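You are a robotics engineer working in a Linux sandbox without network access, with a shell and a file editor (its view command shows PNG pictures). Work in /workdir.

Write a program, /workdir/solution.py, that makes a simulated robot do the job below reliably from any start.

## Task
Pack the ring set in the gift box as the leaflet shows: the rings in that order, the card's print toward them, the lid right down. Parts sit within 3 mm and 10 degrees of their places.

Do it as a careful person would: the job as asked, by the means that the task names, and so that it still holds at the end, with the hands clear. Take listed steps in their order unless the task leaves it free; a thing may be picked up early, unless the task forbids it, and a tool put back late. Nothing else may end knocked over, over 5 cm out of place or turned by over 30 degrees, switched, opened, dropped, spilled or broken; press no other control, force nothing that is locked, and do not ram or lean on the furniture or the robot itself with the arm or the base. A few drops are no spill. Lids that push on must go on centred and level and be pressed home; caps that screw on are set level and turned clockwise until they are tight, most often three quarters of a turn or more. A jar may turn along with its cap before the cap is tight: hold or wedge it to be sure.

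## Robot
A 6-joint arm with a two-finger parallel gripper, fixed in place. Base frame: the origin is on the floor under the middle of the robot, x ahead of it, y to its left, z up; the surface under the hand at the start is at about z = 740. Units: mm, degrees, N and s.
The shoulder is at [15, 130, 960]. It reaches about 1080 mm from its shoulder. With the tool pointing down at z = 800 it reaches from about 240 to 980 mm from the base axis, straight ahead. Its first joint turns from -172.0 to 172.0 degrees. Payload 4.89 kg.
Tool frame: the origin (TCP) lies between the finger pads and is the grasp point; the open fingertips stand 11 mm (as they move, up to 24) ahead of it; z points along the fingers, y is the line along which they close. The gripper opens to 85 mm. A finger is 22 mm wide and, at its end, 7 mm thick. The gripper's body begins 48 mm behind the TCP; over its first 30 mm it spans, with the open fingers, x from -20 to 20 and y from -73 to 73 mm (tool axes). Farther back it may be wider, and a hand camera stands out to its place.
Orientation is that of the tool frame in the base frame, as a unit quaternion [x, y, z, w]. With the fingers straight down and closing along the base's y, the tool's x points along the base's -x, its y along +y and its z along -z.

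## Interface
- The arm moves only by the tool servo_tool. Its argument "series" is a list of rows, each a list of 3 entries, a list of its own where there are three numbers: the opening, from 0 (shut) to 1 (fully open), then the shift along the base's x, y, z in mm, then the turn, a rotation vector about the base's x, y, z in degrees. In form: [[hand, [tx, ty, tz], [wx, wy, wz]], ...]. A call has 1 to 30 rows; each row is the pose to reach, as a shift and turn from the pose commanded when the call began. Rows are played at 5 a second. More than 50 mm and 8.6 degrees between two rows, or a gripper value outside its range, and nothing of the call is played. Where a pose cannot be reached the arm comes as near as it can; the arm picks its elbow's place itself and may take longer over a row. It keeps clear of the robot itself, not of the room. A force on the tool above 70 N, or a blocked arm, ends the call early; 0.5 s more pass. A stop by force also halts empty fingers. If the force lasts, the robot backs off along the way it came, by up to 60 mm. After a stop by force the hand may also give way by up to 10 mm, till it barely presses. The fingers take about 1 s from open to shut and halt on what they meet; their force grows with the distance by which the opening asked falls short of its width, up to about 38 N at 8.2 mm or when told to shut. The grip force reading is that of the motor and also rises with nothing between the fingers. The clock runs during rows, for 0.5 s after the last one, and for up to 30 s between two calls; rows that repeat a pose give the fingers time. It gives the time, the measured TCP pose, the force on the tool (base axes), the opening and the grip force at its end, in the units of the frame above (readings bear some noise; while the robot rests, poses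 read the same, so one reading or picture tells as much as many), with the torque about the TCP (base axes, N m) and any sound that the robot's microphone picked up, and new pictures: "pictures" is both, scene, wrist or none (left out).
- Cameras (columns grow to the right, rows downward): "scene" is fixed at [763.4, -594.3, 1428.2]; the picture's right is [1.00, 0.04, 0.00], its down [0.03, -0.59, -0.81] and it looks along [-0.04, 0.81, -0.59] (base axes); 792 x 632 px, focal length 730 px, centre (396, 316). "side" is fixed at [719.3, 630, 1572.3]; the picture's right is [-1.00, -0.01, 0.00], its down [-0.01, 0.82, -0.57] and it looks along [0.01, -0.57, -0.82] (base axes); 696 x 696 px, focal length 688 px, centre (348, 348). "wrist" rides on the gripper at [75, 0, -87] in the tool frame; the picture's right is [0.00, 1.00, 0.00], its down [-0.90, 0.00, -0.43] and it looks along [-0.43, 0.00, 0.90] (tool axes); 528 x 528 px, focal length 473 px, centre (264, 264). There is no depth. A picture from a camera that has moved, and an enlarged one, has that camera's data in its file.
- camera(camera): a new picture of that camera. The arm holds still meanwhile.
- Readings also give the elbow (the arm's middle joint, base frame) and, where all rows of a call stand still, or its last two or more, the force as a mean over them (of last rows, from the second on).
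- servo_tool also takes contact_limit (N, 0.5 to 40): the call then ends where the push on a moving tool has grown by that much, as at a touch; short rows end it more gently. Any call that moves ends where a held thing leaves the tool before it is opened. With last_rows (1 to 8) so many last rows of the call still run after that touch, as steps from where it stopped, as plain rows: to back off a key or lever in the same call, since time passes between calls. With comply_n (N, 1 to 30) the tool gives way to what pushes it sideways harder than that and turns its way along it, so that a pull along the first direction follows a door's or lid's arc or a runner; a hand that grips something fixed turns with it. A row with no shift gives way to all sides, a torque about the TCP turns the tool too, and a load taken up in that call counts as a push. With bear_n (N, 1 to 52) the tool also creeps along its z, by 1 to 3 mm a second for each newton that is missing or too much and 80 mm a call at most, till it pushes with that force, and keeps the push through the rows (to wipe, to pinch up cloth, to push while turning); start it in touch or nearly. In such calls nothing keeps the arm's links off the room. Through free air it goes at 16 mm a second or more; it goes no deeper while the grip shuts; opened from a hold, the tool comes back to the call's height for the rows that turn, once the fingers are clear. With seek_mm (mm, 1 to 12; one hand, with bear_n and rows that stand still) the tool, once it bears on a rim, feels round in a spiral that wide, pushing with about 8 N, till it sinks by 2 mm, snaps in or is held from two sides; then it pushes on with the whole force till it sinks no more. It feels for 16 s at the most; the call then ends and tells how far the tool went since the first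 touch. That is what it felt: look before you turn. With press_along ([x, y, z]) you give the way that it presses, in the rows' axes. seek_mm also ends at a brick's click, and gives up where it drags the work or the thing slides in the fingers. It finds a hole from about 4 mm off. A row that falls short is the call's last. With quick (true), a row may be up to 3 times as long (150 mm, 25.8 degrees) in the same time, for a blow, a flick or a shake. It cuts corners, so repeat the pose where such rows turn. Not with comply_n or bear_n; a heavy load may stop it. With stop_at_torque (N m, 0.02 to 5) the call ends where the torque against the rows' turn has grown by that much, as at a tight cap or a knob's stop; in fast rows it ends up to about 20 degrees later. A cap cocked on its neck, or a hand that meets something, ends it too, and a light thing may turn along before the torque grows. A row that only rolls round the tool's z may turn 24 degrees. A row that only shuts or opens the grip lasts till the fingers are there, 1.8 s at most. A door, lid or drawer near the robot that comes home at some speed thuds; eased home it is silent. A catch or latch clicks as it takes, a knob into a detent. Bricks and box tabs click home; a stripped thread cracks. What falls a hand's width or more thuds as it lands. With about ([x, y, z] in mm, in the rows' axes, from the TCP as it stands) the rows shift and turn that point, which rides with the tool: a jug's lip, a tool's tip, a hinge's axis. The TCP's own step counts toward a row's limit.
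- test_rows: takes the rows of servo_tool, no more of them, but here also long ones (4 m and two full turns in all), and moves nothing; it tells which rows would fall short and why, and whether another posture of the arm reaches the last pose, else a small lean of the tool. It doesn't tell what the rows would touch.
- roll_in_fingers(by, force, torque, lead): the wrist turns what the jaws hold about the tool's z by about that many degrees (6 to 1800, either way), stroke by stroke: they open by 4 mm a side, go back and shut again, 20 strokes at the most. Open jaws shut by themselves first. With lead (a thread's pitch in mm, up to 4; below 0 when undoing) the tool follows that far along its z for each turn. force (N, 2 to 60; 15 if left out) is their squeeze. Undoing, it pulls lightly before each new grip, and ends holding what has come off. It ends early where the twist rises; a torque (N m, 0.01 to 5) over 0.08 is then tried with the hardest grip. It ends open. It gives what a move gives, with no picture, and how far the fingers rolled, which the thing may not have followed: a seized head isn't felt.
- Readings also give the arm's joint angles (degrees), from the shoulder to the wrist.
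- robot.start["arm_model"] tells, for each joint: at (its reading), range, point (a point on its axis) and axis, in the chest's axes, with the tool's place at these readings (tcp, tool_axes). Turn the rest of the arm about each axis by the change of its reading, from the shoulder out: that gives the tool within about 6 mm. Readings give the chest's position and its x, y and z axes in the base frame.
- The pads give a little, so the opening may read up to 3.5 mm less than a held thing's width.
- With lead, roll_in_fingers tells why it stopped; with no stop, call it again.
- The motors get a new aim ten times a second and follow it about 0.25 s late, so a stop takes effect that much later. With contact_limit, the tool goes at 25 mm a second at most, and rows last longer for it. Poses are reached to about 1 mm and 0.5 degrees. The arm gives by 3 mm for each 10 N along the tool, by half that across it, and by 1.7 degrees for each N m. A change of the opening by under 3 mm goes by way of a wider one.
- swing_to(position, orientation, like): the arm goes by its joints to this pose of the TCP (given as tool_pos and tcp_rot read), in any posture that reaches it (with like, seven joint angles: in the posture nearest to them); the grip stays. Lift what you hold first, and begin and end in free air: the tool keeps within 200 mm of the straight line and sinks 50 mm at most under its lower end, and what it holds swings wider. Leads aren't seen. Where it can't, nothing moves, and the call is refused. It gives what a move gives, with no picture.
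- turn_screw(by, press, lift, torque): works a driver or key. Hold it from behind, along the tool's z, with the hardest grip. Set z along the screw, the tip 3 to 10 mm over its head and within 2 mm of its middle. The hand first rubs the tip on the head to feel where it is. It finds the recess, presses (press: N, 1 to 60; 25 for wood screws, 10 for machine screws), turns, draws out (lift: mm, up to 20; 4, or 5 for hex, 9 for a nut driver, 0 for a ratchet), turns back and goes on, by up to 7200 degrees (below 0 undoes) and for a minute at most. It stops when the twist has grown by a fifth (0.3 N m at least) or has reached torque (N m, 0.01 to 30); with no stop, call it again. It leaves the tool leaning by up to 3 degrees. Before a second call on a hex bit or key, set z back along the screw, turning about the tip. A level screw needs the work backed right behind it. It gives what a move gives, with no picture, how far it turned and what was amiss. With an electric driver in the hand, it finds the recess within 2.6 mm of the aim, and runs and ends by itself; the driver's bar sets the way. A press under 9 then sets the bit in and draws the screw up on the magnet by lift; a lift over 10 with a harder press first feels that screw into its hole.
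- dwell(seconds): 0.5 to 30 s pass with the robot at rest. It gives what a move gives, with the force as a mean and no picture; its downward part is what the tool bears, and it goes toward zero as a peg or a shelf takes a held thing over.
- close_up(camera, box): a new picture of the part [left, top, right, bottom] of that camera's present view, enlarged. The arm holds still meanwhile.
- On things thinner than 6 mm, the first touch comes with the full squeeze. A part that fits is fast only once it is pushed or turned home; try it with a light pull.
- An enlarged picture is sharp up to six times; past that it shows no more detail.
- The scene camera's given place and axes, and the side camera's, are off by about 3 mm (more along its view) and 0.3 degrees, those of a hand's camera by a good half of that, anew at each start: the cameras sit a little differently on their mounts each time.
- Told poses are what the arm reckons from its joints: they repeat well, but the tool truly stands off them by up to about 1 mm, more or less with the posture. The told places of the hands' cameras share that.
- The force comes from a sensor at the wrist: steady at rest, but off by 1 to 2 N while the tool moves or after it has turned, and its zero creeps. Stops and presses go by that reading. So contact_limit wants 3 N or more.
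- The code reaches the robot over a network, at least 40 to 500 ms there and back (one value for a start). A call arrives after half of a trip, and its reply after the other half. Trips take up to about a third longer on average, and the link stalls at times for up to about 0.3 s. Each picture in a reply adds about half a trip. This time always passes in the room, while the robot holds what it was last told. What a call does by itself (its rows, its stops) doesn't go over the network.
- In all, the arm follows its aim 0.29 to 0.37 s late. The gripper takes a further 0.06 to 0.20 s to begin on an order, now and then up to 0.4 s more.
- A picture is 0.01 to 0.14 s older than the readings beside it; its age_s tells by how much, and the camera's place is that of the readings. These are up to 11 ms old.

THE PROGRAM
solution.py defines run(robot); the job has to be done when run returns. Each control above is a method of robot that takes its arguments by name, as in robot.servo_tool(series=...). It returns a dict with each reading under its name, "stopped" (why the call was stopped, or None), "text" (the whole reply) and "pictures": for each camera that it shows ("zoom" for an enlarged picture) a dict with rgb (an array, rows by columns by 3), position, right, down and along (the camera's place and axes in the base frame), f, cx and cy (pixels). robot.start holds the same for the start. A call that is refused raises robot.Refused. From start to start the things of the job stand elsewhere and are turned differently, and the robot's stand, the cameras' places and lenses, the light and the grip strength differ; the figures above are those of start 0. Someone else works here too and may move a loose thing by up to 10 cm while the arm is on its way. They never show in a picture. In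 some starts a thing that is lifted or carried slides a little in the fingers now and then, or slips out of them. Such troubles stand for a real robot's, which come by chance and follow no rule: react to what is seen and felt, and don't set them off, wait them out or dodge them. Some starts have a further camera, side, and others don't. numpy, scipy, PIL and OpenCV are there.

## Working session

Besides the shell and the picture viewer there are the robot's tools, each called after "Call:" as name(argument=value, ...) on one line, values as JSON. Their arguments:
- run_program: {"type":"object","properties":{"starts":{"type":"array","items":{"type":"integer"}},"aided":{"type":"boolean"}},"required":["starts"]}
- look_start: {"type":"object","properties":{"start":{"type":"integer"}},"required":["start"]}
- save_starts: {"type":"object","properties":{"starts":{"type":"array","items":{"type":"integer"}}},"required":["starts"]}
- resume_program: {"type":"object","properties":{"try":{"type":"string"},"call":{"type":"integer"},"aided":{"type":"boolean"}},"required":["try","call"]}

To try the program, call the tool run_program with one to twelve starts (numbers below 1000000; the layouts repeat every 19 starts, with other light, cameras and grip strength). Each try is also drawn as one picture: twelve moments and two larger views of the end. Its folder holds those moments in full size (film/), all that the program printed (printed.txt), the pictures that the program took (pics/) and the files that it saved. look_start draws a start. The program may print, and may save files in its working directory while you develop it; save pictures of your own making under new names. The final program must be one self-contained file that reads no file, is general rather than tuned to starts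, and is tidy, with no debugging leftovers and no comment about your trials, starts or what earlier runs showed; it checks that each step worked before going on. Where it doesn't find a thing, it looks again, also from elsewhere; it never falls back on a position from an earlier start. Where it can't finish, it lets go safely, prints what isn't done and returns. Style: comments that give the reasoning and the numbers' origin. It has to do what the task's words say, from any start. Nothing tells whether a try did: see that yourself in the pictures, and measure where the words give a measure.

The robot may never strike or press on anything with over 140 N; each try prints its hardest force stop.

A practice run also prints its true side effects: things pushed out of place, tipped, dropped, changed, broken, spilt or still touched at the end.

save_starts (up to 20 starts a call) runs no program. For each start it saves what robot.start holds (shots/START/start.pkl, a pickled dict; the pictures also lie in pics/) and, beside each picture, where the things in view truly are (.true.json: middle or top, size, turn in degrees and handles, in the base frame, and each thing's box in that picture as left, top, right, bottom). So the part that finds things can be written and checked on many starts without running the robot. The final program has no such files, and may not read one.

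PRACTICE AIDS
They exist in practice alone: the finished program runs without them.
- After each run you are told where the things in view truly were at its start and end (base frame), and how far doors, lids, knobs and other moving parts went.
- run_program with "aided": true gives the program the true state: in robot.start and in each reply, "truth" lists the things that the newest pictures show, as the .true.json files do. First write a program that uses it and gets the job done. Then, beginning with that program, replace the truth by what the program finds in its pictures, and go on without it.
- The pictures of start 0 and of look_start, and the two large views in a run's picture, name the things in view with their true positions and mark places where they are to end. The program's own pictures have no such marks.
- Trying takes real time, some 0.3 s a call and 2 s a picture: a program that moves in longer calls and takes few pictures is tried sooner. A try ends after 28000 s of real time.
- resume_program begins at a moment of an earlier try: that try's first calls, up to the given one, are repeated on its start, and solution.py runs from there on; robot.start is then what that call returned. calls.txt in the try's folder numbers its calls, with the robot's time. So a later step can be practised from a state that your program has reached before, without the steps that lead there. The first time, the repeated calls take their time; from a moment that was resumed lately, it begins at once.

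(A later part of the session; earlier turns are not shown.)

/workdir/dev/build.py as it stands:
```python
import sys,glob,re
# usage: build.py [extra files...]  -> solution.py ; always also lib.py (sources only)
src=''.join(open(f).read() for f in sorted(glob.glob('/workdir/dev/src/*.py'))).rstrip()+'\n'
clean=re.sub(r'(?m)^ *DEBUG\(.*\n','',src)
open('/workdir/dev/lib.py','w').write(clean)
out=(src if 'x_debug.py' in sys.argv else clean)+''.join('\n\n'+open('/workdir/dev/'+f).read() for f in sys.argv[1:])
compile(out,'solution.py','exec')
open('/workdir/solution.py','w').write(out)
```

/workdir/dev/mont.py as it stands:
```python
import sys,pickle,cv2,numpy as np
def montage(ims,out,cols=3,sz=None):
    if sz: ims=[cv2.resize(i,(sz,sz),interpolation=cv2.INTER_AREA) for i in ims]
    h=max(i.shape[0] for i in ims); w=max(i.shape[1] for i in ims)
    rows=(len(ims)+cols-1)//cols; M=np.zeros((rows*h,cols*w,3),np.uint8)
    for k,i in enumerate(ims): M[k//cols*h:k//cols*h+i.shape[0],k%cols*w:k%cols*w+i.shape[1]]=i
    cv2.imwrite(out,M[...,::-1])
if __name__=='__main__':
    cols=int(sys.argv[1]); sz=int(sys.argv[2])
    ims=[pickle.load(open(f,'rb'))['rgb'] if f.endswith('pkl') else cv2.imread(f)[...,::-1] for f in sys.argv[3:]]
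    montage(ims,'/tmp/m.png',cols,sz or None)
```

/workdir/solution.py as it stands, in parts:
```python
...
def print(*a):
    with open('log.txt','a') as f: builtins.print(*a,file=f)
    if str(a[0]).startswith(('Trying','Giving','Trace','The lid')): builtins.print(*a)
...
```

```bash
cd /workdir/dev; grep -n -E "teal|Trying" ../runs/050_start158/log.txt | cut -c1-170 | head -50; python3 build.py; cp -r src src_v7; cd ..; python3 /tmp/unused.py; awk 'length>100' solution.py; diff dev/solution_049.py solution.py
```

```text
3:The leaflet's order: green, orange, purple, teal
12:[50 902s] stock teal w 85.2 0.0 F [-2.6, 2.0, -2.4]
13:[54 910s] expect teal #5 0.17/2 at [854.   78.3 780.1] yaw -46.7 tilt 0.6 TRUE [453.0, 146.0, 741.0] -61.0 66 d [ 0.23 -0.06 -0.16 -0.25  0.56 -1.71]
14:[54 910s] measure teal #6 0.00/2 none
15:[59 921s] measure teal #7 0.92/2 at [453.8 146.3 740.7] yaw 119.2 tilt 66.1 TRUE [453.0, 146.0, 741.0] -61.0 66
43:[135 1113s] expect teal #23 0.90/2 at [454.1 146.3 740.9] yaw 119.1 tilt 66.0 TRUE [453.0, 146.0, 741.0] -61.0 66 d [-0.04  0.01  0.28 -0.1  -0.   -0.11]
44:[135 1113s] home teal [332.41 237.07 -37.33  64.2  -15.7   -9.92] w 85.2 0.1 F [-1.9, 2.1, -1.3]
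45:[135 1113s] plan teal 140
46:[135 1113s] plan teal 140
47:[135 1113s] plan teal 90
48:[135 1113s] plan teal 87 w 17.6 spare 8 cost 78 slants 14 8 goal [775.83  25.36 755.74]
49:[135 1113s] plan teal 58 w 20.8 spare 9 cost 21 slants 41 40 goal [775.83  25.36 762.5 ]
50:[139 1128s] last teal #24 0.94/1 at [453.9 146.2 741.1] yaw 119.1 tilt 66.0 TRUE [453.0, 146.0, 741.0] -61.0 66 d [-0.01  0.28 -0.08  0.   -0.    0.  ]
52:[144 1136s] gripped teal w 16.8 18.3 F [0.7, -0.7, 0.2]
53:[147 1143s] held teal #25 0.83/1 at [776.1  25.8 769.5] yaw 165.4 tilt 78.1 TRUE [776.0, 26.0, 771.0] -14.0 78 d [-0.18 -1.52 -3.49 -2.76  0.47  0.04]
56:[150 1149s] lowered teal [ 0.01 -0.02  0.44 -0.05 -0.07  0.17] w 16.8 18.3 F [0.1, 0.0, -0.1]
57:[158 1163s] expect teal #26 0.96/2 at [777.   28.8 755.8] yaw 165.7 tilt 80.7 TRUE [776.0, 28.0, 756.0] -14.0 81 d [-0.19 -1.03  0.39 -0.35  0.4   0.09]
58:[158 1163s] home teal [ 18.08  92.37 -21.63  78.61  21.52  25.24] w 85.2 0.1 F [-0.2, 0.4, -4.2]
59:[158 1163s] plan teal 140
60:[158 1163s] plan teal 140
61:[158 1163s] plan teal 58 w 20.8 spare 9 cost 21 slants 41 40 goal [775.83  25.36 762.5 ]
62:[162 1173s] last teal #27 0.97/1 at [777.2  29.1 755.6] yaw 165.7 tilt 80.7 TRUE [776.0, 28.0, 756.0] -14.0 81 d [-0.08 -0.18  0.29 -0.    0.    0.  ]
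63:[165 1179s] gripped teal w 21.2 23.0 F [-0.7, 0.2, -0.1]
64:[169 1188s] held teal #28 0.87/1 at [775.4  24.8 779.1] yaw -164.7 tilt 1.3 TRUE [775.0, 26.0, 779.0] 15.0 2 d [ 0.01 -0.19 -0.89  1.29 -0.34 -0.03]
67:[172 1194s] lowered teal [-0.13 -0.13 -0.22  0.    0.05 -0.29] w 20.8 22.3 F [-0.1, -0.1, 0.5]
68:[180 1209s] expect teal #29 0.92/2 at [775.9  26.2 765.3] yaw -165.8 tilt 0.3 TRUE [775.0, 26.0, 766.0] 14.0 0 d [-0.33 -0.85 -0.22  0.14 -0.21 -0.56]
69:[180 1209s] home teal [ 18.62  92.37 -14.81   0.25  -0.16  59.12] w 85.2 0.0 F [2.8, -2.7, 5.4]
70:[180 1209s] plan teal 3 w 11 spare 9 cost 0 slants 0 0 goal [854.26  78.47 776.87]
71:[183 1213s] last teal #30 0.90/1 at [775.9  26.1 765.3] yaw -165.8 tilt 0.3 TRUE [775.0, 26.0, 766.0] 14.0 0 d [ 0.02  0.02 -0.   -0.    0.    0.  ]
72:[186 1219s] gripped teal w 10.8 23.9 F [0.2, 0.0, -0.4]
76:[192 1225s] held teal #32 0.82/2 at [854.3  78.7 801.2] yaw 136.3 tilt 1.8 TRUE [854.0, 78.0, 801.0] -45.0 1 d [ 0.25 -0.04  0.29 -0.91 -0.75  1.22]
79:[199 1238s] lowered teal [ 0.16  0.19  0.3  -0.23  0.1  -0.04] w 10.8 24.1 F [0.3, -0.3, 0.6]
80:[207 1252s] expect teal #33 0.88/2 at [853.9  78.2 780.4] yaw 134.5 tilt 0.6 TRUE [853.0, 78.0, 781.0] -46.0 0 d [-0.1   0.53  0.04 -0.84 -0.27 -0.6 ]
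81:[207 1252s] home teal [ 0.06  0.4   0.35 -0.61 -0.19 -0.65] w 85.2 0.2 F [0.9, -0.7, 2.6]
82:The teal ring is in its place.
108:[267 1372s] expect teal #43 0.94/2 at [854.   78.1 780.7] yaw 133.5 tilt 0.2 TRUE [853.0, 78.0, 781.0] -46.0 0 d [-0.11 -0.24  0.19  0.79  0.16 -0.75]
109:[267 1372s] home teal [-0.05  0.16  0.55  0.19 -0.03 -1.4 ] w 85.2 0.2 F [-0.2, 0.3, -1.3]
36a37
> SETTING, SETTING_Z = (8.8, 6.6), 11.4  # the oval of wire round the stone's foot
338c339
<     in_setting = ((x / 8.8) ** 2 + (y / 6.6) ** 2 < 1) & (np.abs(z - 11.4) < 1.3)
---
>     in_setting = (np.hypot(x / SETTING[0], y / SETTING[1]) < 1) & (np.abs(z - SETTING_Z) < 1.3)
1522a1524,1534
> def setting_grips():
>     """Across the ends of the stone's setting: for rings whose band hangs down over an edge.
> 
>     The tips' corners take it, so that the fingers stay off the band, which is wider.
>     """
>     for way, side, lean, roll in itertools.product((1, -1), (1, -1), range(0, 121, 10), (0, 8, -8)):
>         grip = Grip(Z * (STONE_Z - 1), way * X, leaning(X, side * lean), 2 * SETTING[0], 2.3,
>                     -7.5 * way * side, 8, 70, pinch=lean > 50)
>         yield grip.displaced(spin(Z, roll), abs(roll))
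> 
> 
1587c1599
<         more = [band_grips(), span_grips(), hoop_grips(), crown_grips(),
---
>         more = [band_grips(), span_grips(), hoop_grips(), crown_grips(), setting_grips(),
```

Call:
run_program(starts=[160,161,162,163,164,165,166,167,168,169,170,171])

```text
start 160: the program ran to its end; ended at 837 s after 457 calls; force stops 0; side effects: none; picture: runs/051_start160/film.png
truly, at the start (base frame, mm): ring pad middle [585.0, 210.0, 763.0], turned -125.0 degrees; green stone ring middle [474.0, -3.0, 744.0], turned 163.0 degrees; orange stone ring middle [420.0, 99.0, 744.0], turned -147.0 degrees; purple stone ring middle [600.0, 107.0, 766.0], turned 8.0 degrees; teal stone ring middle [472.0, 165.0, 766.0], turned 28.0 degrees; care card middle [750.0, -98.0, 771.0], turned -45.0 degrees; clear lid middle [832.0, -5.0, 770.0], turned -172.0 degrees
truly, at the end (base frame, mm): ring pad middle [726.0, 75.0, 767.0], turned -45.0 degrees; green stone ring middle [694.0, 97.0, 781.0], turned 135.0 degrees; orange stone ring middle [711.0, 79.0, 781.0], turned 134.0 degrees; purple stone ring middle [729.0, 61.0, 781.0], turned -46.0 degrees; teal stone ring middle [748.0, 42.0, 781.0], turned -45.0 degrees; care card middle [737.0, 86.0, 783.0], turned -45.0 degrees; clear lid middle [726.0, 75.0, 786.0], turned 135.0 degrees; blue gift box middle [726.0, 75.0, 760.0], turned -45.0 degrees; ring packing board middle [697.0, 47.0, 754.0], turned -45.0 degrees; pink stone ring middle [556.0, 96.0, 772.0], turned -45.0 degrees; ring set leaflet middle [949.0, 256.0, 873.0], turned -45.0 degrees
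The leaflet's order: green, orange, purple, teal
The pad is in its place.
The green ring is in its place.
The orange ring is in its place.
The purple ring is in its place.
The teal ring is in its place.
The card is in its place.
The lid is in its place.

start 161: the program ran to its end; ended at 860 s after 460 calls; force stops 0; side effects: none; picture: runs/051_start161/film.png
truly, at the start (base frame, mm): ring pad middle [654.0, 238.0, 762.0], turned -144.0 degrees; green stone ring middle [486.0, 30.0, 754.0], turned -140.0 degrees; orange stone ring middle [403.0, 162.0, 744.0], turned 49.0 degrees; purple stone ring middle [532.0, 78.0, 766.0], turned -134.0 degrees; teal stone ring middle [525.0, 201.0, 766.0], turned -60.0 degrees; care card middle [715.0, -63.0, 771.0], turned -45.0 degrees; clear lid middle [849.0, -41.0, 770.0], turned 75.0 degrees; pink stone ring middle [520.0, 132.0, 772.0], turned -45.0 degrees; blue gift box middle [690.0, 110.0, 760.0], turned -45.0 degrees; ring packing board middle [662.0, 82.0, 754.0], turned -45.0 degrees
truly, at the end (base frame, mm): ring pad middle [691.0, 110.0, 767.0], turned -45.0 degrees; green stone ring middle [658.0, 131.0, 781.0], turned 135.0 degrees; orange stone ring middle [677.0, 113.0, 781.0], turned -45.0 degrees; purple stone ring middle [694.0, 96.0, 781.0], turned -45.0 degrees; teal stone ring middle [714.0, 77.0, 781.0], turned -45.0 degrees; care card middle [702.0, 121.0, 783.0], turned -44.0 degrees; clear lid middle [691.0, 109.0, 786.0], turned 136.0 degrees; blue gift box middle [691.0, 110.0, 760.0], turned -45.0 degrees; ring packing board middle [662.0, 82.0, 754.0], turned -45.0 degrees; pink stone ring middle [520.0, 132.0, 772.0], turned -45.0 degrees; ring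 set leaflet middle [897.0, 278.0, 873.0], turned -48.0 degrees
The leaflet's order: green, orange, purple, teal
The pad is in its place.
Trying again: stopped in row 9: the held thing left the tool.
The green ring is in its place.
The orange ring is in its place.
The purple ring is in its place.
The teal ring is in its place.
The card is in its place.
The lid is in its place.

start 162: the program ran to its end; ended at 694 s after 355 calls; force stops 0; side effects: none; picture: runs/051_start162/film.png
truly, at the start (base frame, mm): ring pad middle [708.0, 228.0, 763.0], turned -52.0 degrees; green stone ring middle [660.0, 22.0, 766.0], turned -77.0 degrees; orange stone ring middle [673.0, 107.0, 766.0], turned 68.0 degrees; purple stone ring middle [756.0, -12.0, 766.0], turned 77.0 degrees; teal stone ring middle [641.0, 144.0, 766.0], turned 117.0 degrees; care card middle [856.0, -134.0, 771.0], turned -45.0 degrees; clear lid middle [1037.0, -71.0, 768.0], turned 157.0 degrees; pink stone ring middle [662.0, 61.0, 772.0], turned -45.0 degrees; ring packing board middle [803.0, 11.0, 754.0], turned -45.0 degrees; blue gift box middle [832.0, 40.0, 760.0], turned -45.0 degrees
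truly, at the end (base frame, mm): ring pad middle [831.0, 40.0, 767.0], turned -45.0 degrees; green stone ring middle [799.0, 62.0, 781.0], turned -45.0 degrees; orange stone ring middle [817.0, 44.0, 781.0], turned 135.0 degrees; purple stone ring middle [836.0, 25.0, 781.0], turned 136.0 degrees; teal stone ring middle [853.0, 7.0, 781.0], turned 136.0 degrees; care card middle [843.0, 51.0, 783.0], turned -45.0 degrees; clear lid middle [831.0, 40.0, 786.0], turned 135.0 degrees; blue gift box middle [832.0, 40.0, 760.0], turned -45.0 degrees; ring packing board middle [803.0, 11.0, 754.0], turned -45.0 degrees; pink stone ring middle [662.0, 61.0, 772.0], turned -45.0 degrees; ring set leaflet middle [1049.0, 192.0, 873.0], turned -42.0 degrees
The leaflet's order: green, orange, purple, teal
The pad is in its place.
The green ring is in its place.
The orange ring is in its place.
The purple ring is in its place.
The teal ring is in its place.
The card is in its place.
The lid is in its place.

start 163: the program ran to its end; ended at 745 s after 393 calls; force stops 0; side effects: none; picture: runs/051_start163/film.png
truly, at the start (base frame, mm): ring pad middle [650.0, 269.0, 763.0], turned 77.0 degrees; green stone ring middle [556.0, 53.0, 754.0], turned -9.0 degrees; orange stone ring middle [547.0, 238.0, 744.0], turned -63.0 degrees; purple stone ring middle [618.0, 58.0, 766.0], turned 175.0 degrees; teal stone ring middle [569.0, 108.0, 766.0], turned 148.0 degrees; care card middle [821.0, -98.0, 771.0], turned -45.0 degrees; clear lid middle [918.0, 10.0, 770.0], turned 140.0 degrees; pink stone ring middle [626.0, 96.0, 772.0], turned -45.0 degrees
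truly, at the end (base frame, mm): ring pad middle [797.0, 75.0, 767.0], turned -45.0 degrees; green stone ring middle [765.0, 98.0, 781.0], turned -45.0 degrees; orange stone ring middle [783.0, 79.0, 781.0], turned -45.0 degrees; purple stone ring middle [802.0, 61.0, 781.0], turned 135.0 degrees; teal stone ring middle [820.0, 43.0, 781.0], turned 134.0 degrees; care card middle [809.0, 86.0, 783.0], turned -45.0 degrees; clear lid middle [797.0, 75.0, 786.0], turned 135.0 degrees; blue gift box middle [797.0, 75.0, 760.0], turned -45.0 degrees; ring packing board middle [768.0, 47.0, 754.0], turned -45.0 degrees; pink stone ring middle [627.0, 96.0, 772.0], turned -45.0 degrees; ring set leaflet middle [980.0, 287.0, 873.0], turned -46.0 degrees
The leaflet's order: green, orange, purple, teal
The pad is in its place.
The green ring is in its place.
The orange ring is in its place.
The purple ring is in its place.
The teal ring is in its place.
The card is in its place.
The lid is in its place.

start 164: the program ran to its end; ended at 912 s after 449 calls; force stops 0; side effects: none; picture: runs/051_start164/film.png
truly, at the start (base frame, mm): ring pad middle [586.0, 265.0, 763.0], turned 78.0 degrees; green stone ring middle [641.0, 130.0, 766.0], turned -12.0 degrees; orange stone ring middle [437.0, 170.0, 754.0], turned 164.0 degrees; purple stone ring middle [510.0, -23.0, 744.0], turned -77.0 degrees; teal stone ring middle [510.0, 49.0, 744.0], turned -174.0 degrees; care card middle [750.0, -98.0, 771.0], turned -45.0 degrees; clear lid middle [903.0, 12.0, 767.0], turned -11.0 degrees
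truly, at the end (base frame, mm): ring pad middle [726.0, 75.0, 767.0], turned -45.0 degrees; green stone ring middle [694.0, 97.0, 781.0], turned -46.0 degrees; orange stone ring middle [712.0, 79.0, 781.0], turned 135.0 degrees; purple stone ring middle [730.0, 62.0, 781.0], turned -45.0 degrees; teal stone ring middle [748.0, 44.0, 781.0], turned -46.0 degrees; care card middle [737.0, 87.0, 783.0], turned -45.0 degrees; clear lid middle [726.0, 75.0, 786.0], turned -45.0 degrees; blue gift box middle [726.0, 75.0, 760.0], turned -45.0 degrees; ring packing board middle [697.0, 47.0, 754.0], turned -45.0 degrees; pink stone ring middle [556.0, 96.0, 772.0], turned -45.0 degrees; ring set leaflet middle [901.0, 284.0, 873.0], turned -46.0 degrees
The leaflet's order: green, orange, purple, teal
Trying again: stopped in row 8: the held thing left the tool.
The pad is in its place.
The green ring is in its place.
The orange ring is in its place.
The purple ring is in its place.
The teal ring is in its place.
The card is in its place.
The lid is in its place.

start 165: the program ran to its end; ended at 735 s after 375 calls; force stops 0; side effects: none; picture: runs/051_start165/film.png
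truly, at the start (base frame, mm): ring pad middle [672.0, 303.0, 761.0], turned 83.0 degrees; green stone ring middle [654.0, 49.0, 766.0], turned -172.0 degrees; orange stone ring middle [537.0, 141.0, 766.0], turned -172.0 degrees; purple stone ring middle [541.0, 42.0, 754.0], turned 58.0 degrees; teal stone ring middle [571.0, 209.0, 766.0], turned -169.0 degrees; care card middle [786.0, -63.0, 771.0], turned -45.0 degrees; clear lid middle [904.0, -5.0, 770.0], turned -50.0 degrees; pink stone ring middle [591.0, 132.0, 772.0], turned -45.0 degrees; ring packing board middle [733.0, 82.0, 754.0], turned -45.0 degrees; blue gift box middle [761.0, 110.0, 760.0], turned -45.0 degrees
truly, at the end (base frame, mm): ring pad middle [762.0, 110.0, 767.0], turned -45.0 degrees; green stone ring middle [730.0, 132.0, 781.0], turned 134.0 degrees; orange stone ring middle [748.0, 115.0, 781.0], turned 135.0 degrees; purple stone ring middle [766.0, 97.0, 781.0], turned 134.0 degrees; teal stone ring middle [784.0, 79.0, 781.0], turned 135.0 degrees; care card middle [774.0, 122.0, 783.0], turned -45.0 degrees; clear lid middle [762.0, 110.0, 786.0], turned -45.0 degrees; blue gift box middle [761.0, 110.0, 760.0], turned -45.0 degrees; ring packing board middle [733.0, 82.0, 754.0], turned -45.0 degrees; pink stone ring middle [591.0, 132.0, 772.0], turned -45.0 degrees; ring set leaflet middle [954.0, 294.0, 873.0], turned -45.0 degrees
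The leaflet's order: green, orange, purple, teal
The pad is in its place.
The green ring is in its place.
The orange ring is in its place.
The purple ring is in its place.
The teal ring is in its place.
The card is in its place.
The lid is in its place.

start 166: the program ran to its end; ended at 886 s after 404 calls; force stops 0; side effects: none; picture: runs/051_start166/film.png
truly, at the start (base frame, mm): ring pad middle [665.0, 208.0, 763.0], turned -171.0 degrees; green stone ring middle [610.0, -70.0, 754.0], turned 81.0 degrees; orange stone ring middle [532.0, 38.0, 744.0], turned 121.0 degrees; purple stone ring middle [657.0, -161.0, 744.0], turned 150.0 degrees; teal stone ring middle [673.0, 102.0, 766.0], turned -172.0 degrees; care card middle [821.0, -169.0, 771.0], turned -45.0 degrees; clear lid middle [983.0, -159.0, 769.0], turned -152.0 degrees
truly, at the end (base frame, mm): ring pad middle [796.0, 5.0, 767.0], turned -45.0 degrees; green stone ring middle [764.0, 27.0, 781.0], turned 134.0 degrees; orange stone ring middle [782.0, 9.0, 781.0], turned 134.0 degrees; purple stone ring middle [800.0, -9.0, 781.0], turned 135.0 degrees; teal stone ring middle [819.0, -28.0, 781.0], turned 134.0 degrees; care card middle [808.0, 15.0, 783.0], turned -46.0 degrees; clear lid middle [796.0, 4.0, 786.0], turned -45.0 degrees; blue gift box middle [797.0, 4.0, 760.0], turned -45.0 degrees; ring packing board middle [768.0, -24.0, 754.0], turned -45.0 degrees; pink stone ring middle [627.0, 25.0, 772.0], turned -45.0 degrees; ring set leaflet middle [983.0, 168.0, 873.0], turned -42.0 degrees
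The leaflet's order: green, orange, purple, teal
The pad is in its place.
The green ring is in its place.
The orange ring is in its place.
The purple ring is in its place.
The teal ring is in its place.
The card is in its place.
The lid is in its place.

start 167: the program ran to its end; ended at 941 s after 427 calls; force stops 0; side effects: none; picture: runs/051_start167/film.png
truly, at the start (base frame, mm): ring pad middle [626.0, 249.0, 763.0], turned 153.0 degrees; green stone ring middle [596.0, 87.0, 766.0], turned -87.0 degrees; orange stone ring middle [449.0, 204.0, 754.0], turned 179.0 degrees; purple stone ring middle [553.0, -18.0, 744.0], turned -180.0 degrees; teal stone ring middle [486.0, 128.0, 766.0], turned -9.0 degrees; care card middle [750.0, -98.0, 771.0], turned -45.0 degrees; clear lid middle [807.0, -29.0, 770.0], turned 80.0 degrees
truly, at the end (base frame, mm): ring pad middle [726.0, 74.0, 767.0], turned -45.0 degrees; green stone ring middle [694.0, 96.0, 781.0], turned -46.0 degrees; orange stone ring middle [712.0, 78.0, 781.0], turned 134.0 degrees; purple stone ring middle [730.0, 60.0, 781.0], turned 133.0 degrees; teal stone ring middle [749.0, 42.0, 781.0], turned -45.0 degrees; care card middle [738.0, 86.0, 783.0], turned -45.0 degrees; clear lid middle [726.0, 74.0, 786.0], turned 135.0 degrees; blue gift box middle [726.0, 75.0, 760.0], turned -45.0 degrees; ring packing board middle [697.0, 47.0, 754.0], turned -45.0 degrees; pink stone ring middle [556.0, 96.0, 772.0], turned -45.0 degrees; ring set leaflet middle [890.0, 221.0, 873.0], turned -43.0 degrees
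The leaflet's order: green, orange, purple, teal
The pad is in its place.
The green ring is in its place.
The orange ring is in its place.
The purple ring is in its place.
The teal ring is in its place.
The card is in its place.
The lid is in its place.

start 168: the program ran to its end; ended at 948 s after 442 calls; force stops 0; side effects: none; picture: runs/051_start168/film.png
truly, at the start (base frame, mm): ring pad middle [499.0, 249.0, 758.0], turned 15.0 degrees; green stone ring middle [633.0, 40.0, 754.0], turned 165.0 degrees; orange stone ring middle [534.0, 189.0, 744.0], turned 122.0 degrees; purple stone ring middle [704.0, 77.0, 766.0], turned 149.0 degrees; teal stone ring middle [568.0, 141.0, 744.0], turned -62.0 degrees; care card middle [821.0, -28.0, 771.0], turned -45.0 degrees; clear lid middle [863.0, 40.0, 770.0], turned -148.0 degrees; pink stone ring middle [626.0, 167.0, 772.0], turned -45.0 degrees
truly, at the end (base frame, mm): ring pad middle [797.0, 145.0, 767.0], turned -45.0 degrees; green stone ring middle [766.0, 168.0, 781.0], turned 134.0 degrees; orange stone ring middle [783.0, 150.0, 781.0], turned 136.0 degrees; purple stone ring middle [802.0, 131.0, 781.0], turned 135.0 degrees; teal stone ring middle [819.0, 113.0, 781.0], turned -46.0 degrees; care card middle [808.0, 157.0, 783.0], turned -45.0 degrees; clear lid middle [797.0, 146.0, 786.0], turned 135.0 degrees; blue gift box middle [797.0, 146.0, 760.0], turned -45.0 degrees; ring packing board middle [768.0, 117.0, 754.0], turned -45.0 degrees; pink stone ring middle [627.0, 167.0, 772.0], turned -45.0 degrees; ring set leaflet middle [958.0, 330.0, 873.0], turned -31.0 degrees
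The leaflet's order: green, orange, purple, teal
The pad is in its place.
The green ring is in its place.
Trying again: stopped in row 11: the held thing left the tool.
The orange ring is in its place.
The purple ring is in its place.
The teal ring is in its place.
The card is in its place.
The lid is in its place.

start 169: the program ran to its end; ended at 905 s after 461 calls; force stops 0; side effects: none; picture: runs/051_start169/film.png
truly, at the start (base frame, mm): ring pad middle [623.0, 271.0, 763.0], turned -132.0 degrees; green stone ring middle [642.0, 140.0, 766.0], turned 49.0 degrees; orange stone ring middle [447.0, 111.0, 744.0], turned 79.0 degrees; purple stone ring middle [546.0, 48.0, 744.0], turned 24.0 degrees; teal stone ring middle [509.0, 256.0, 744.0], turned 117.0 degrees; care card middle [786.0, -63.0, 771.0], turned -45.0 degrees; clear lid middle [863.0, 33.0, 770.0], turned -108.0 degrees; pink stone ring middle [591.0, 132.0, 772.0], turned -45.0 degrees; ring packing board middle [733.0, 82.0, 754.0], turned -45.0 degrees; blue gift box middle [761.0, 110.0, 760.0], turned -45.0 degrees; ring set leaflet middle [906.0, 256.0, 873.0], turned -46.0 degrees
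truly, at the end (base frame, mm): ring pad middle [761.0, 110.0, 767.0], turned -44.0 degrees; green stone ring middle [728.0, 132.0, 781.0], turned 135.0 degrees; orange stone ring middle [747.0, 114.0, 781.0], turned 135.0 degrees; purple stone ring middle [765.0, 97.0, 781.0], turned -45.0 degrees; teal stone ring middle [783.0, 79.0, 781.0], turned 135.0 degrees; care card middle [772.0, 122.0, 783.0], turned -45.0 degrees; clear lid middle [761.0, 110.0, 786.0], turned -44.0 degrees; blue gift box middle [761.0, 110.0, 760.0], turned -45.0 degrees; ring packing board middle [733.0, 82.0, 754.0], turned -45.0 degrees; pink stone ring middle [591.0, 132.0, 772.0], turned -45.0 degrees; ring set leaflet middle [906.0, 256.0, 873.0], turned -46.0 degrees
The leaflet's order: green, orange, purple, teal
The pad is in its place.
The green ring is in its place.
The orange ring is in its place.
The purple ring is in its place.
The teal ring is in its place.
The card is in its place.
The lid is in its place.

start 170: the program ran to its end; ended at 779 s after 400 calls; force stops 0; side effects: none; picture: runs/051_start170/film.png
truly, at the start (base frame, mm): ring pad middle [576.0, 166.0, 759.0], turned -114.0 degrees; green stone ring middle [684.0, -71.0, 766.0], turned 104.0 degrees; orange stone ring middle [520.0, 74.0, 766.0], turned 127.0 degrees; purple stone ring middle [615.0, -123.0, 754.0], turned -6.0 degrees; teal stone ring middle [559.0, 59.0, 766.0], turned 139.0 degrees; care card middle [786.0, -204.0, 771.0], turned -45.0 degrees; clear lid middle [965.0, -156.0, 769.0], turned -157.0 degrees; pink stone ring middle [591.0, -10.0, 772.0], turned -45.0 degrees; ring packing board middle [733.0, -59.0, 754.0], turned -45.0 degrees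; blue gift box middle [761.0, -31.0, 760.0], turned -45.0 degrees; ring set leaflet middle [946.0, 169.0, 873.0], turned -36.0 degrees
truly, at the end (base frame, mm): ring pad middle [762.0, -31.0, 767.0], turned -45.0 degrees; green stone ring middle [730.0, -8.0, 781.0], turned 135.0 degrees; orange stone ring middle [748.0, -26.0, 781.0], turned 135.0 degrees; purple stone ring middle [766.0, -45.0, 781.0], turned -46.0 degrees; teal stone ring middle [784.0, -63.0, 781.0], turned 135.0 degrees; care card middle [773.0, -19.0, 783.0], turned -45.0 degrees; clear lid middle [761.0, -30.0, 786.0], turned 135.0 degrees; blue gift box middle [761.0, -31.0, 760.0], turned -45.0 degrees; ring packing board middle [733.0, -59.0, 754.0], turned -45.0 degrees; pink stone ring middle [591.0, -10.0, 772.0], turned -45.0 degrees; ring set leaflet middle [946.0, 169.0, 873.0], turned -36.0 degrees
The leaflet's order: green, orange, purple, teal
The pad is in its place.
The green ring is in its place.
The orange ring is in its place.
The purple ring is in its place.
The teal ring is in its place.
The card is in its place.
The lid is in its place.

start 171: the program ran to its end; ended at 1293 s after 562 calls; force stops 0; side effects: none; picture: runs/051_start171/film.png
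truly, at the start (base frame, mm): ring pad middle [663.0, 325.0, 763.0], turned -81.0 degrees; green stone ring middle [673.0, 59.0, 753.0], turned -134.0 degrees; orange stone ring middle [587.0, 220.0, 750.0], turned -40.0 degrees; purple stone ring middle [720.0, 178.0, 766.0], turned -86.0 degrees; teal stone ring middle [610.0, 149.0, 744.0], turned -40.0 degrees; care card middle [856.0, 8.0, 771.0], turned -45.0 degrees; clear lid middle [1015.0, -16.0, 768.0], turned 11.0 degrees; pink stone ring middle [662.0, 202.0, 772.0], turned -45.0 degrees; ring packing board middle [803.0, 153.0, 754.0], turned -45.0 degrees
truly, at the end (base frame, mm): ring pad middle [832.0, 180.0, 767.0], turned -45.0 degrees; green stone ring middle [801.0, 202.0, 781.0], turned 135.0 degrees; orange stone ring middle [818.0, 185.0, 781.0], turned -45.0 degrees; purple stone ring middle [836.0, 166.0, 781.0], turned -45.0 degrees; teal stone ring middle [855.0, 148.0, 781.0], turned -45.0 degrees; care card middle [843.0, 192.0, 783.0], turned -45.0 degrees; clear lid middle [832.0, 180.0, 786.0], turned 135.0 degrees; blue gift box middle [832.0, 181.0, 760.0], turned -45.0 degrees; ring packing board middle [803.0, 153.0, 754.0], turned -45.0 degrees; pink stone ring middle [662.0, 202.0, 772.0], turned -45.0 degrees; ring set leaflet middle [988.0, 403.0, 873.0], turned -45.0 degrees
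The leaflet's order: green, orange, purple, teal
The pad is in its place.
The green ring is in its place.
The orange ring is in its place.
The purple ring is in its place.
The teal ring is in its place.
The card is in its place.
The lid is in its place.
```

```bash
cd /workdir/dev; cat > /tmp/chk.py <<'EOF'
import numpy as np
# box, pad, green, orange, purple, teal, card, lid (true x, y at the end)
D={160:[726,75,726,75,694,97,711,79,729,61,748,42,737,86,726,75],
161:[691,110,691,110,658,131,677,113,694,96,714,77,702,121,691,109],
162:[832,40,831,40,799,62,817,44,836,25,853,7,843,51,831,40],
163:[797,75,797,75,765,98,783,79,802,61,820,43,809,86,797,75],
164:[726,75,726,75,694,97,712,79,730,62,748,44,737,87,726,75],
165:[761,110,762,110,730,132,748,115,766,97,784,79,774,122,762,110],
166:[797,4,796,5,764,27,782,9,800,-9,819,-28,808,15,796,4],
167:[726,75,726,74,694,96,712,78,730,60,749,42,738,86,726,74],
168:[797,146,797,145,766,168,783,150,802,131,819,113,808,157,797,146],
169:[761,110,761,110,728,132,747,114,765,97,783,79,772,122,761,110],
170:[761,-31,762,-31,730,-8,748,-26,766,-45,784,-63,773,-19,761,-30],
171:[832,181,832,180,801,202,818,185,836,166,855,148,843,192,832,180]}
want=np.array([(0,0)]+[((k-1.5)*25.5,-7) for k in range(4)]+[(0,16),(0,0)])
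R=np.array([[1,1],[-1,1]])/2**.5
for s,v in D.items():
    p=np.reshape(v,(-1,2)); print(s,np.linalg.norm((p[1:]-p[0])@R-want,axis=1).round(1))
EOF
python3 /tmp/chk.py; cmp ../solution.py ../runs/051_start171/solution.py && echo same file
f=""; for s in 160 161 162 163 164 165 166 167 168 169 170 171; do f="$f $(ls ../runs/051_start$s/pics/*zoom.png | tail -2 | tr '\n' ' ')"; done; python3 mont.py 6 300 $f
```

```text
160 [0.  0.1 1.  1.1 1.  0.4 0. ]
161 [0.  1.5 1.1 1.1 1.3 0.4 1. ]
162 [1.  1.  1.  1.  1.5 0.4 1. ]
163 [0.  0.9 0.1 0.9 0.9 0.8 0. ]
164 [0.  0.1 0.1 1.  1.  0.8 0. ]
165 [1.  1.  1.3 1.3 1.3 1.8 1. ]
166 [1.4 1.3 1.4 1.4 0.1 0.4 1. ]
167 [1.  1.1 1.1 1.  1.3 0.8 1. ]
168 [1.  1.  0.1 1.4 1.  0.4 0. ]
169 [0.  1.  0.1 1.  1.  0.8 0. ]
170 [1.  1.3 1.3 0.9 0.9 1.  1. ]
171 [1.  1.5 0.1 1.  1.3 0.4 1. ]
same file
```

View /tmp/m.png

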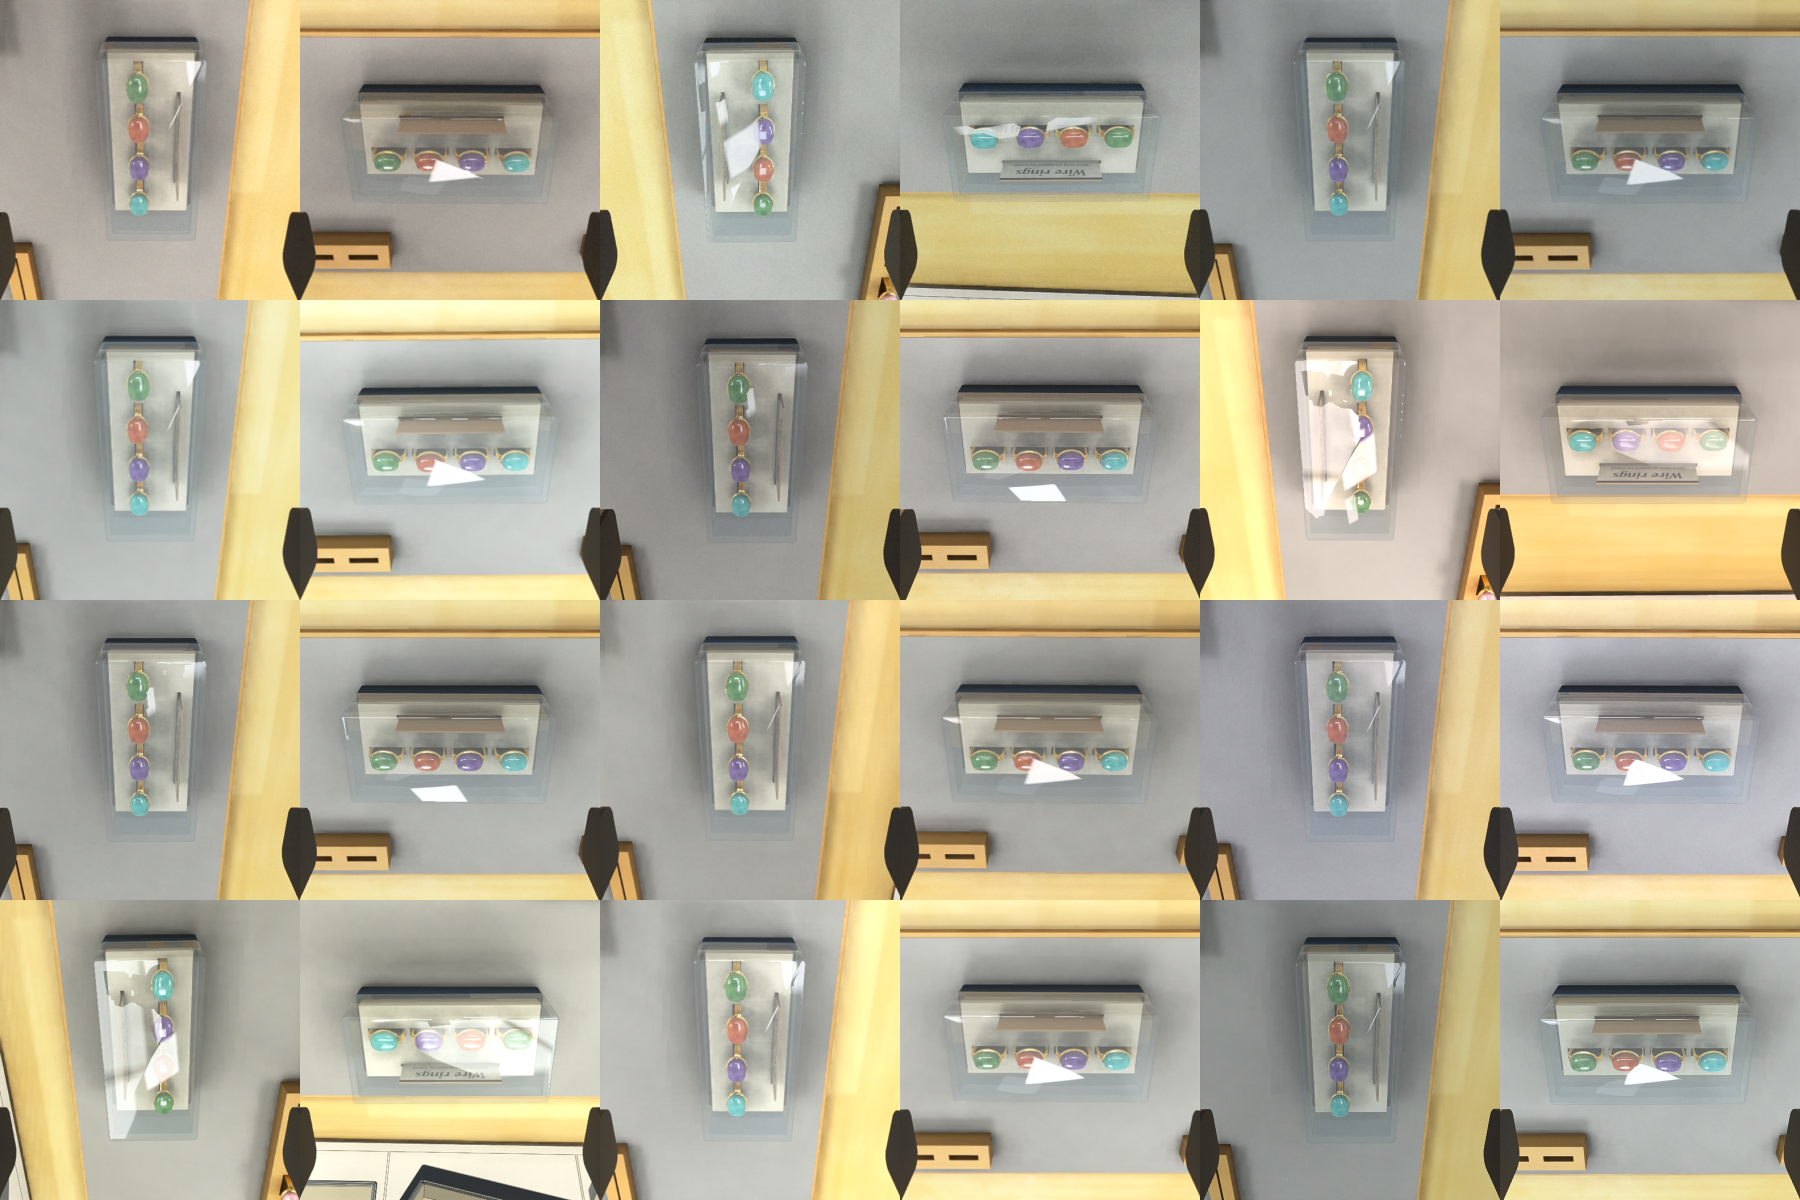

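View /workdir/runs/051_start171/film.png

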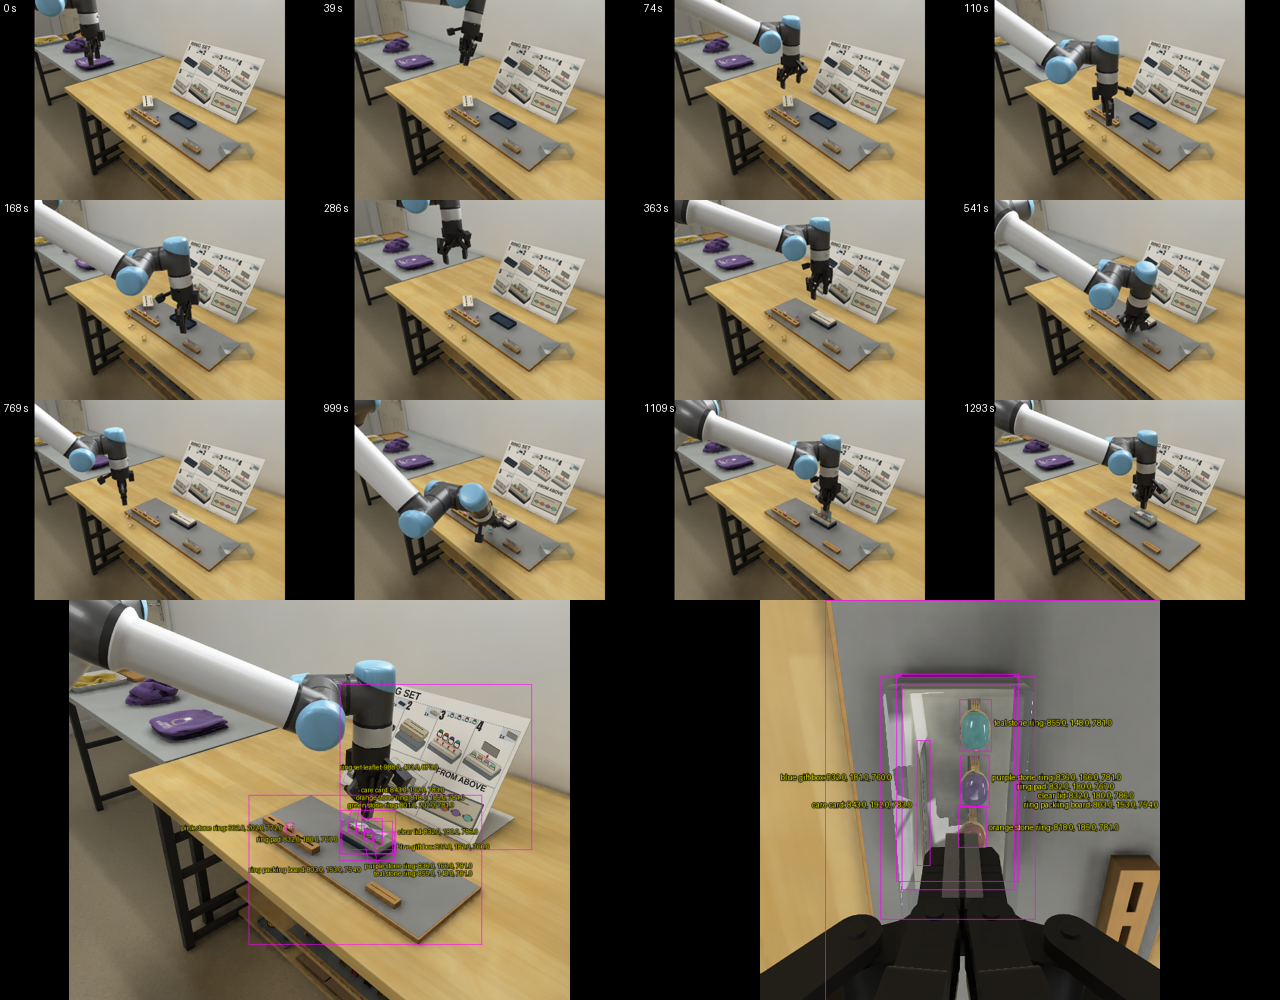

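```bash
cd /workdir; cmp solution.py runs/051_start160/solution.py && echo "solution.py is the tested file"; grep -c -E "DEBUG|truth|pickle" solution.py; for r in 028 043 044 045 049 051; do echo "$r: $(grep -l -E 'left the tool|not in the fingers' runs/${r}_start*/printed.txt | sed 's/.*start//; s/\/.*//' | tr '\n' ' ') | gave up: $(grep -l 'Giving up' runs/${r}_start*/printed.txt | sed 's/.*start//; s/\/.*//' | tr '\n' ' ')"; done
```

```text
solution.py is the tested file
0
028: 108 111  | gave up: 
043: 113 116  | gave up: 116 
044: 125 127 132 135  | gave up: 
045: 137 140 146  | gave up: 144 
049: 150 156 158  | gave up: 158 
051: 161 164 168  | gave up: 
```

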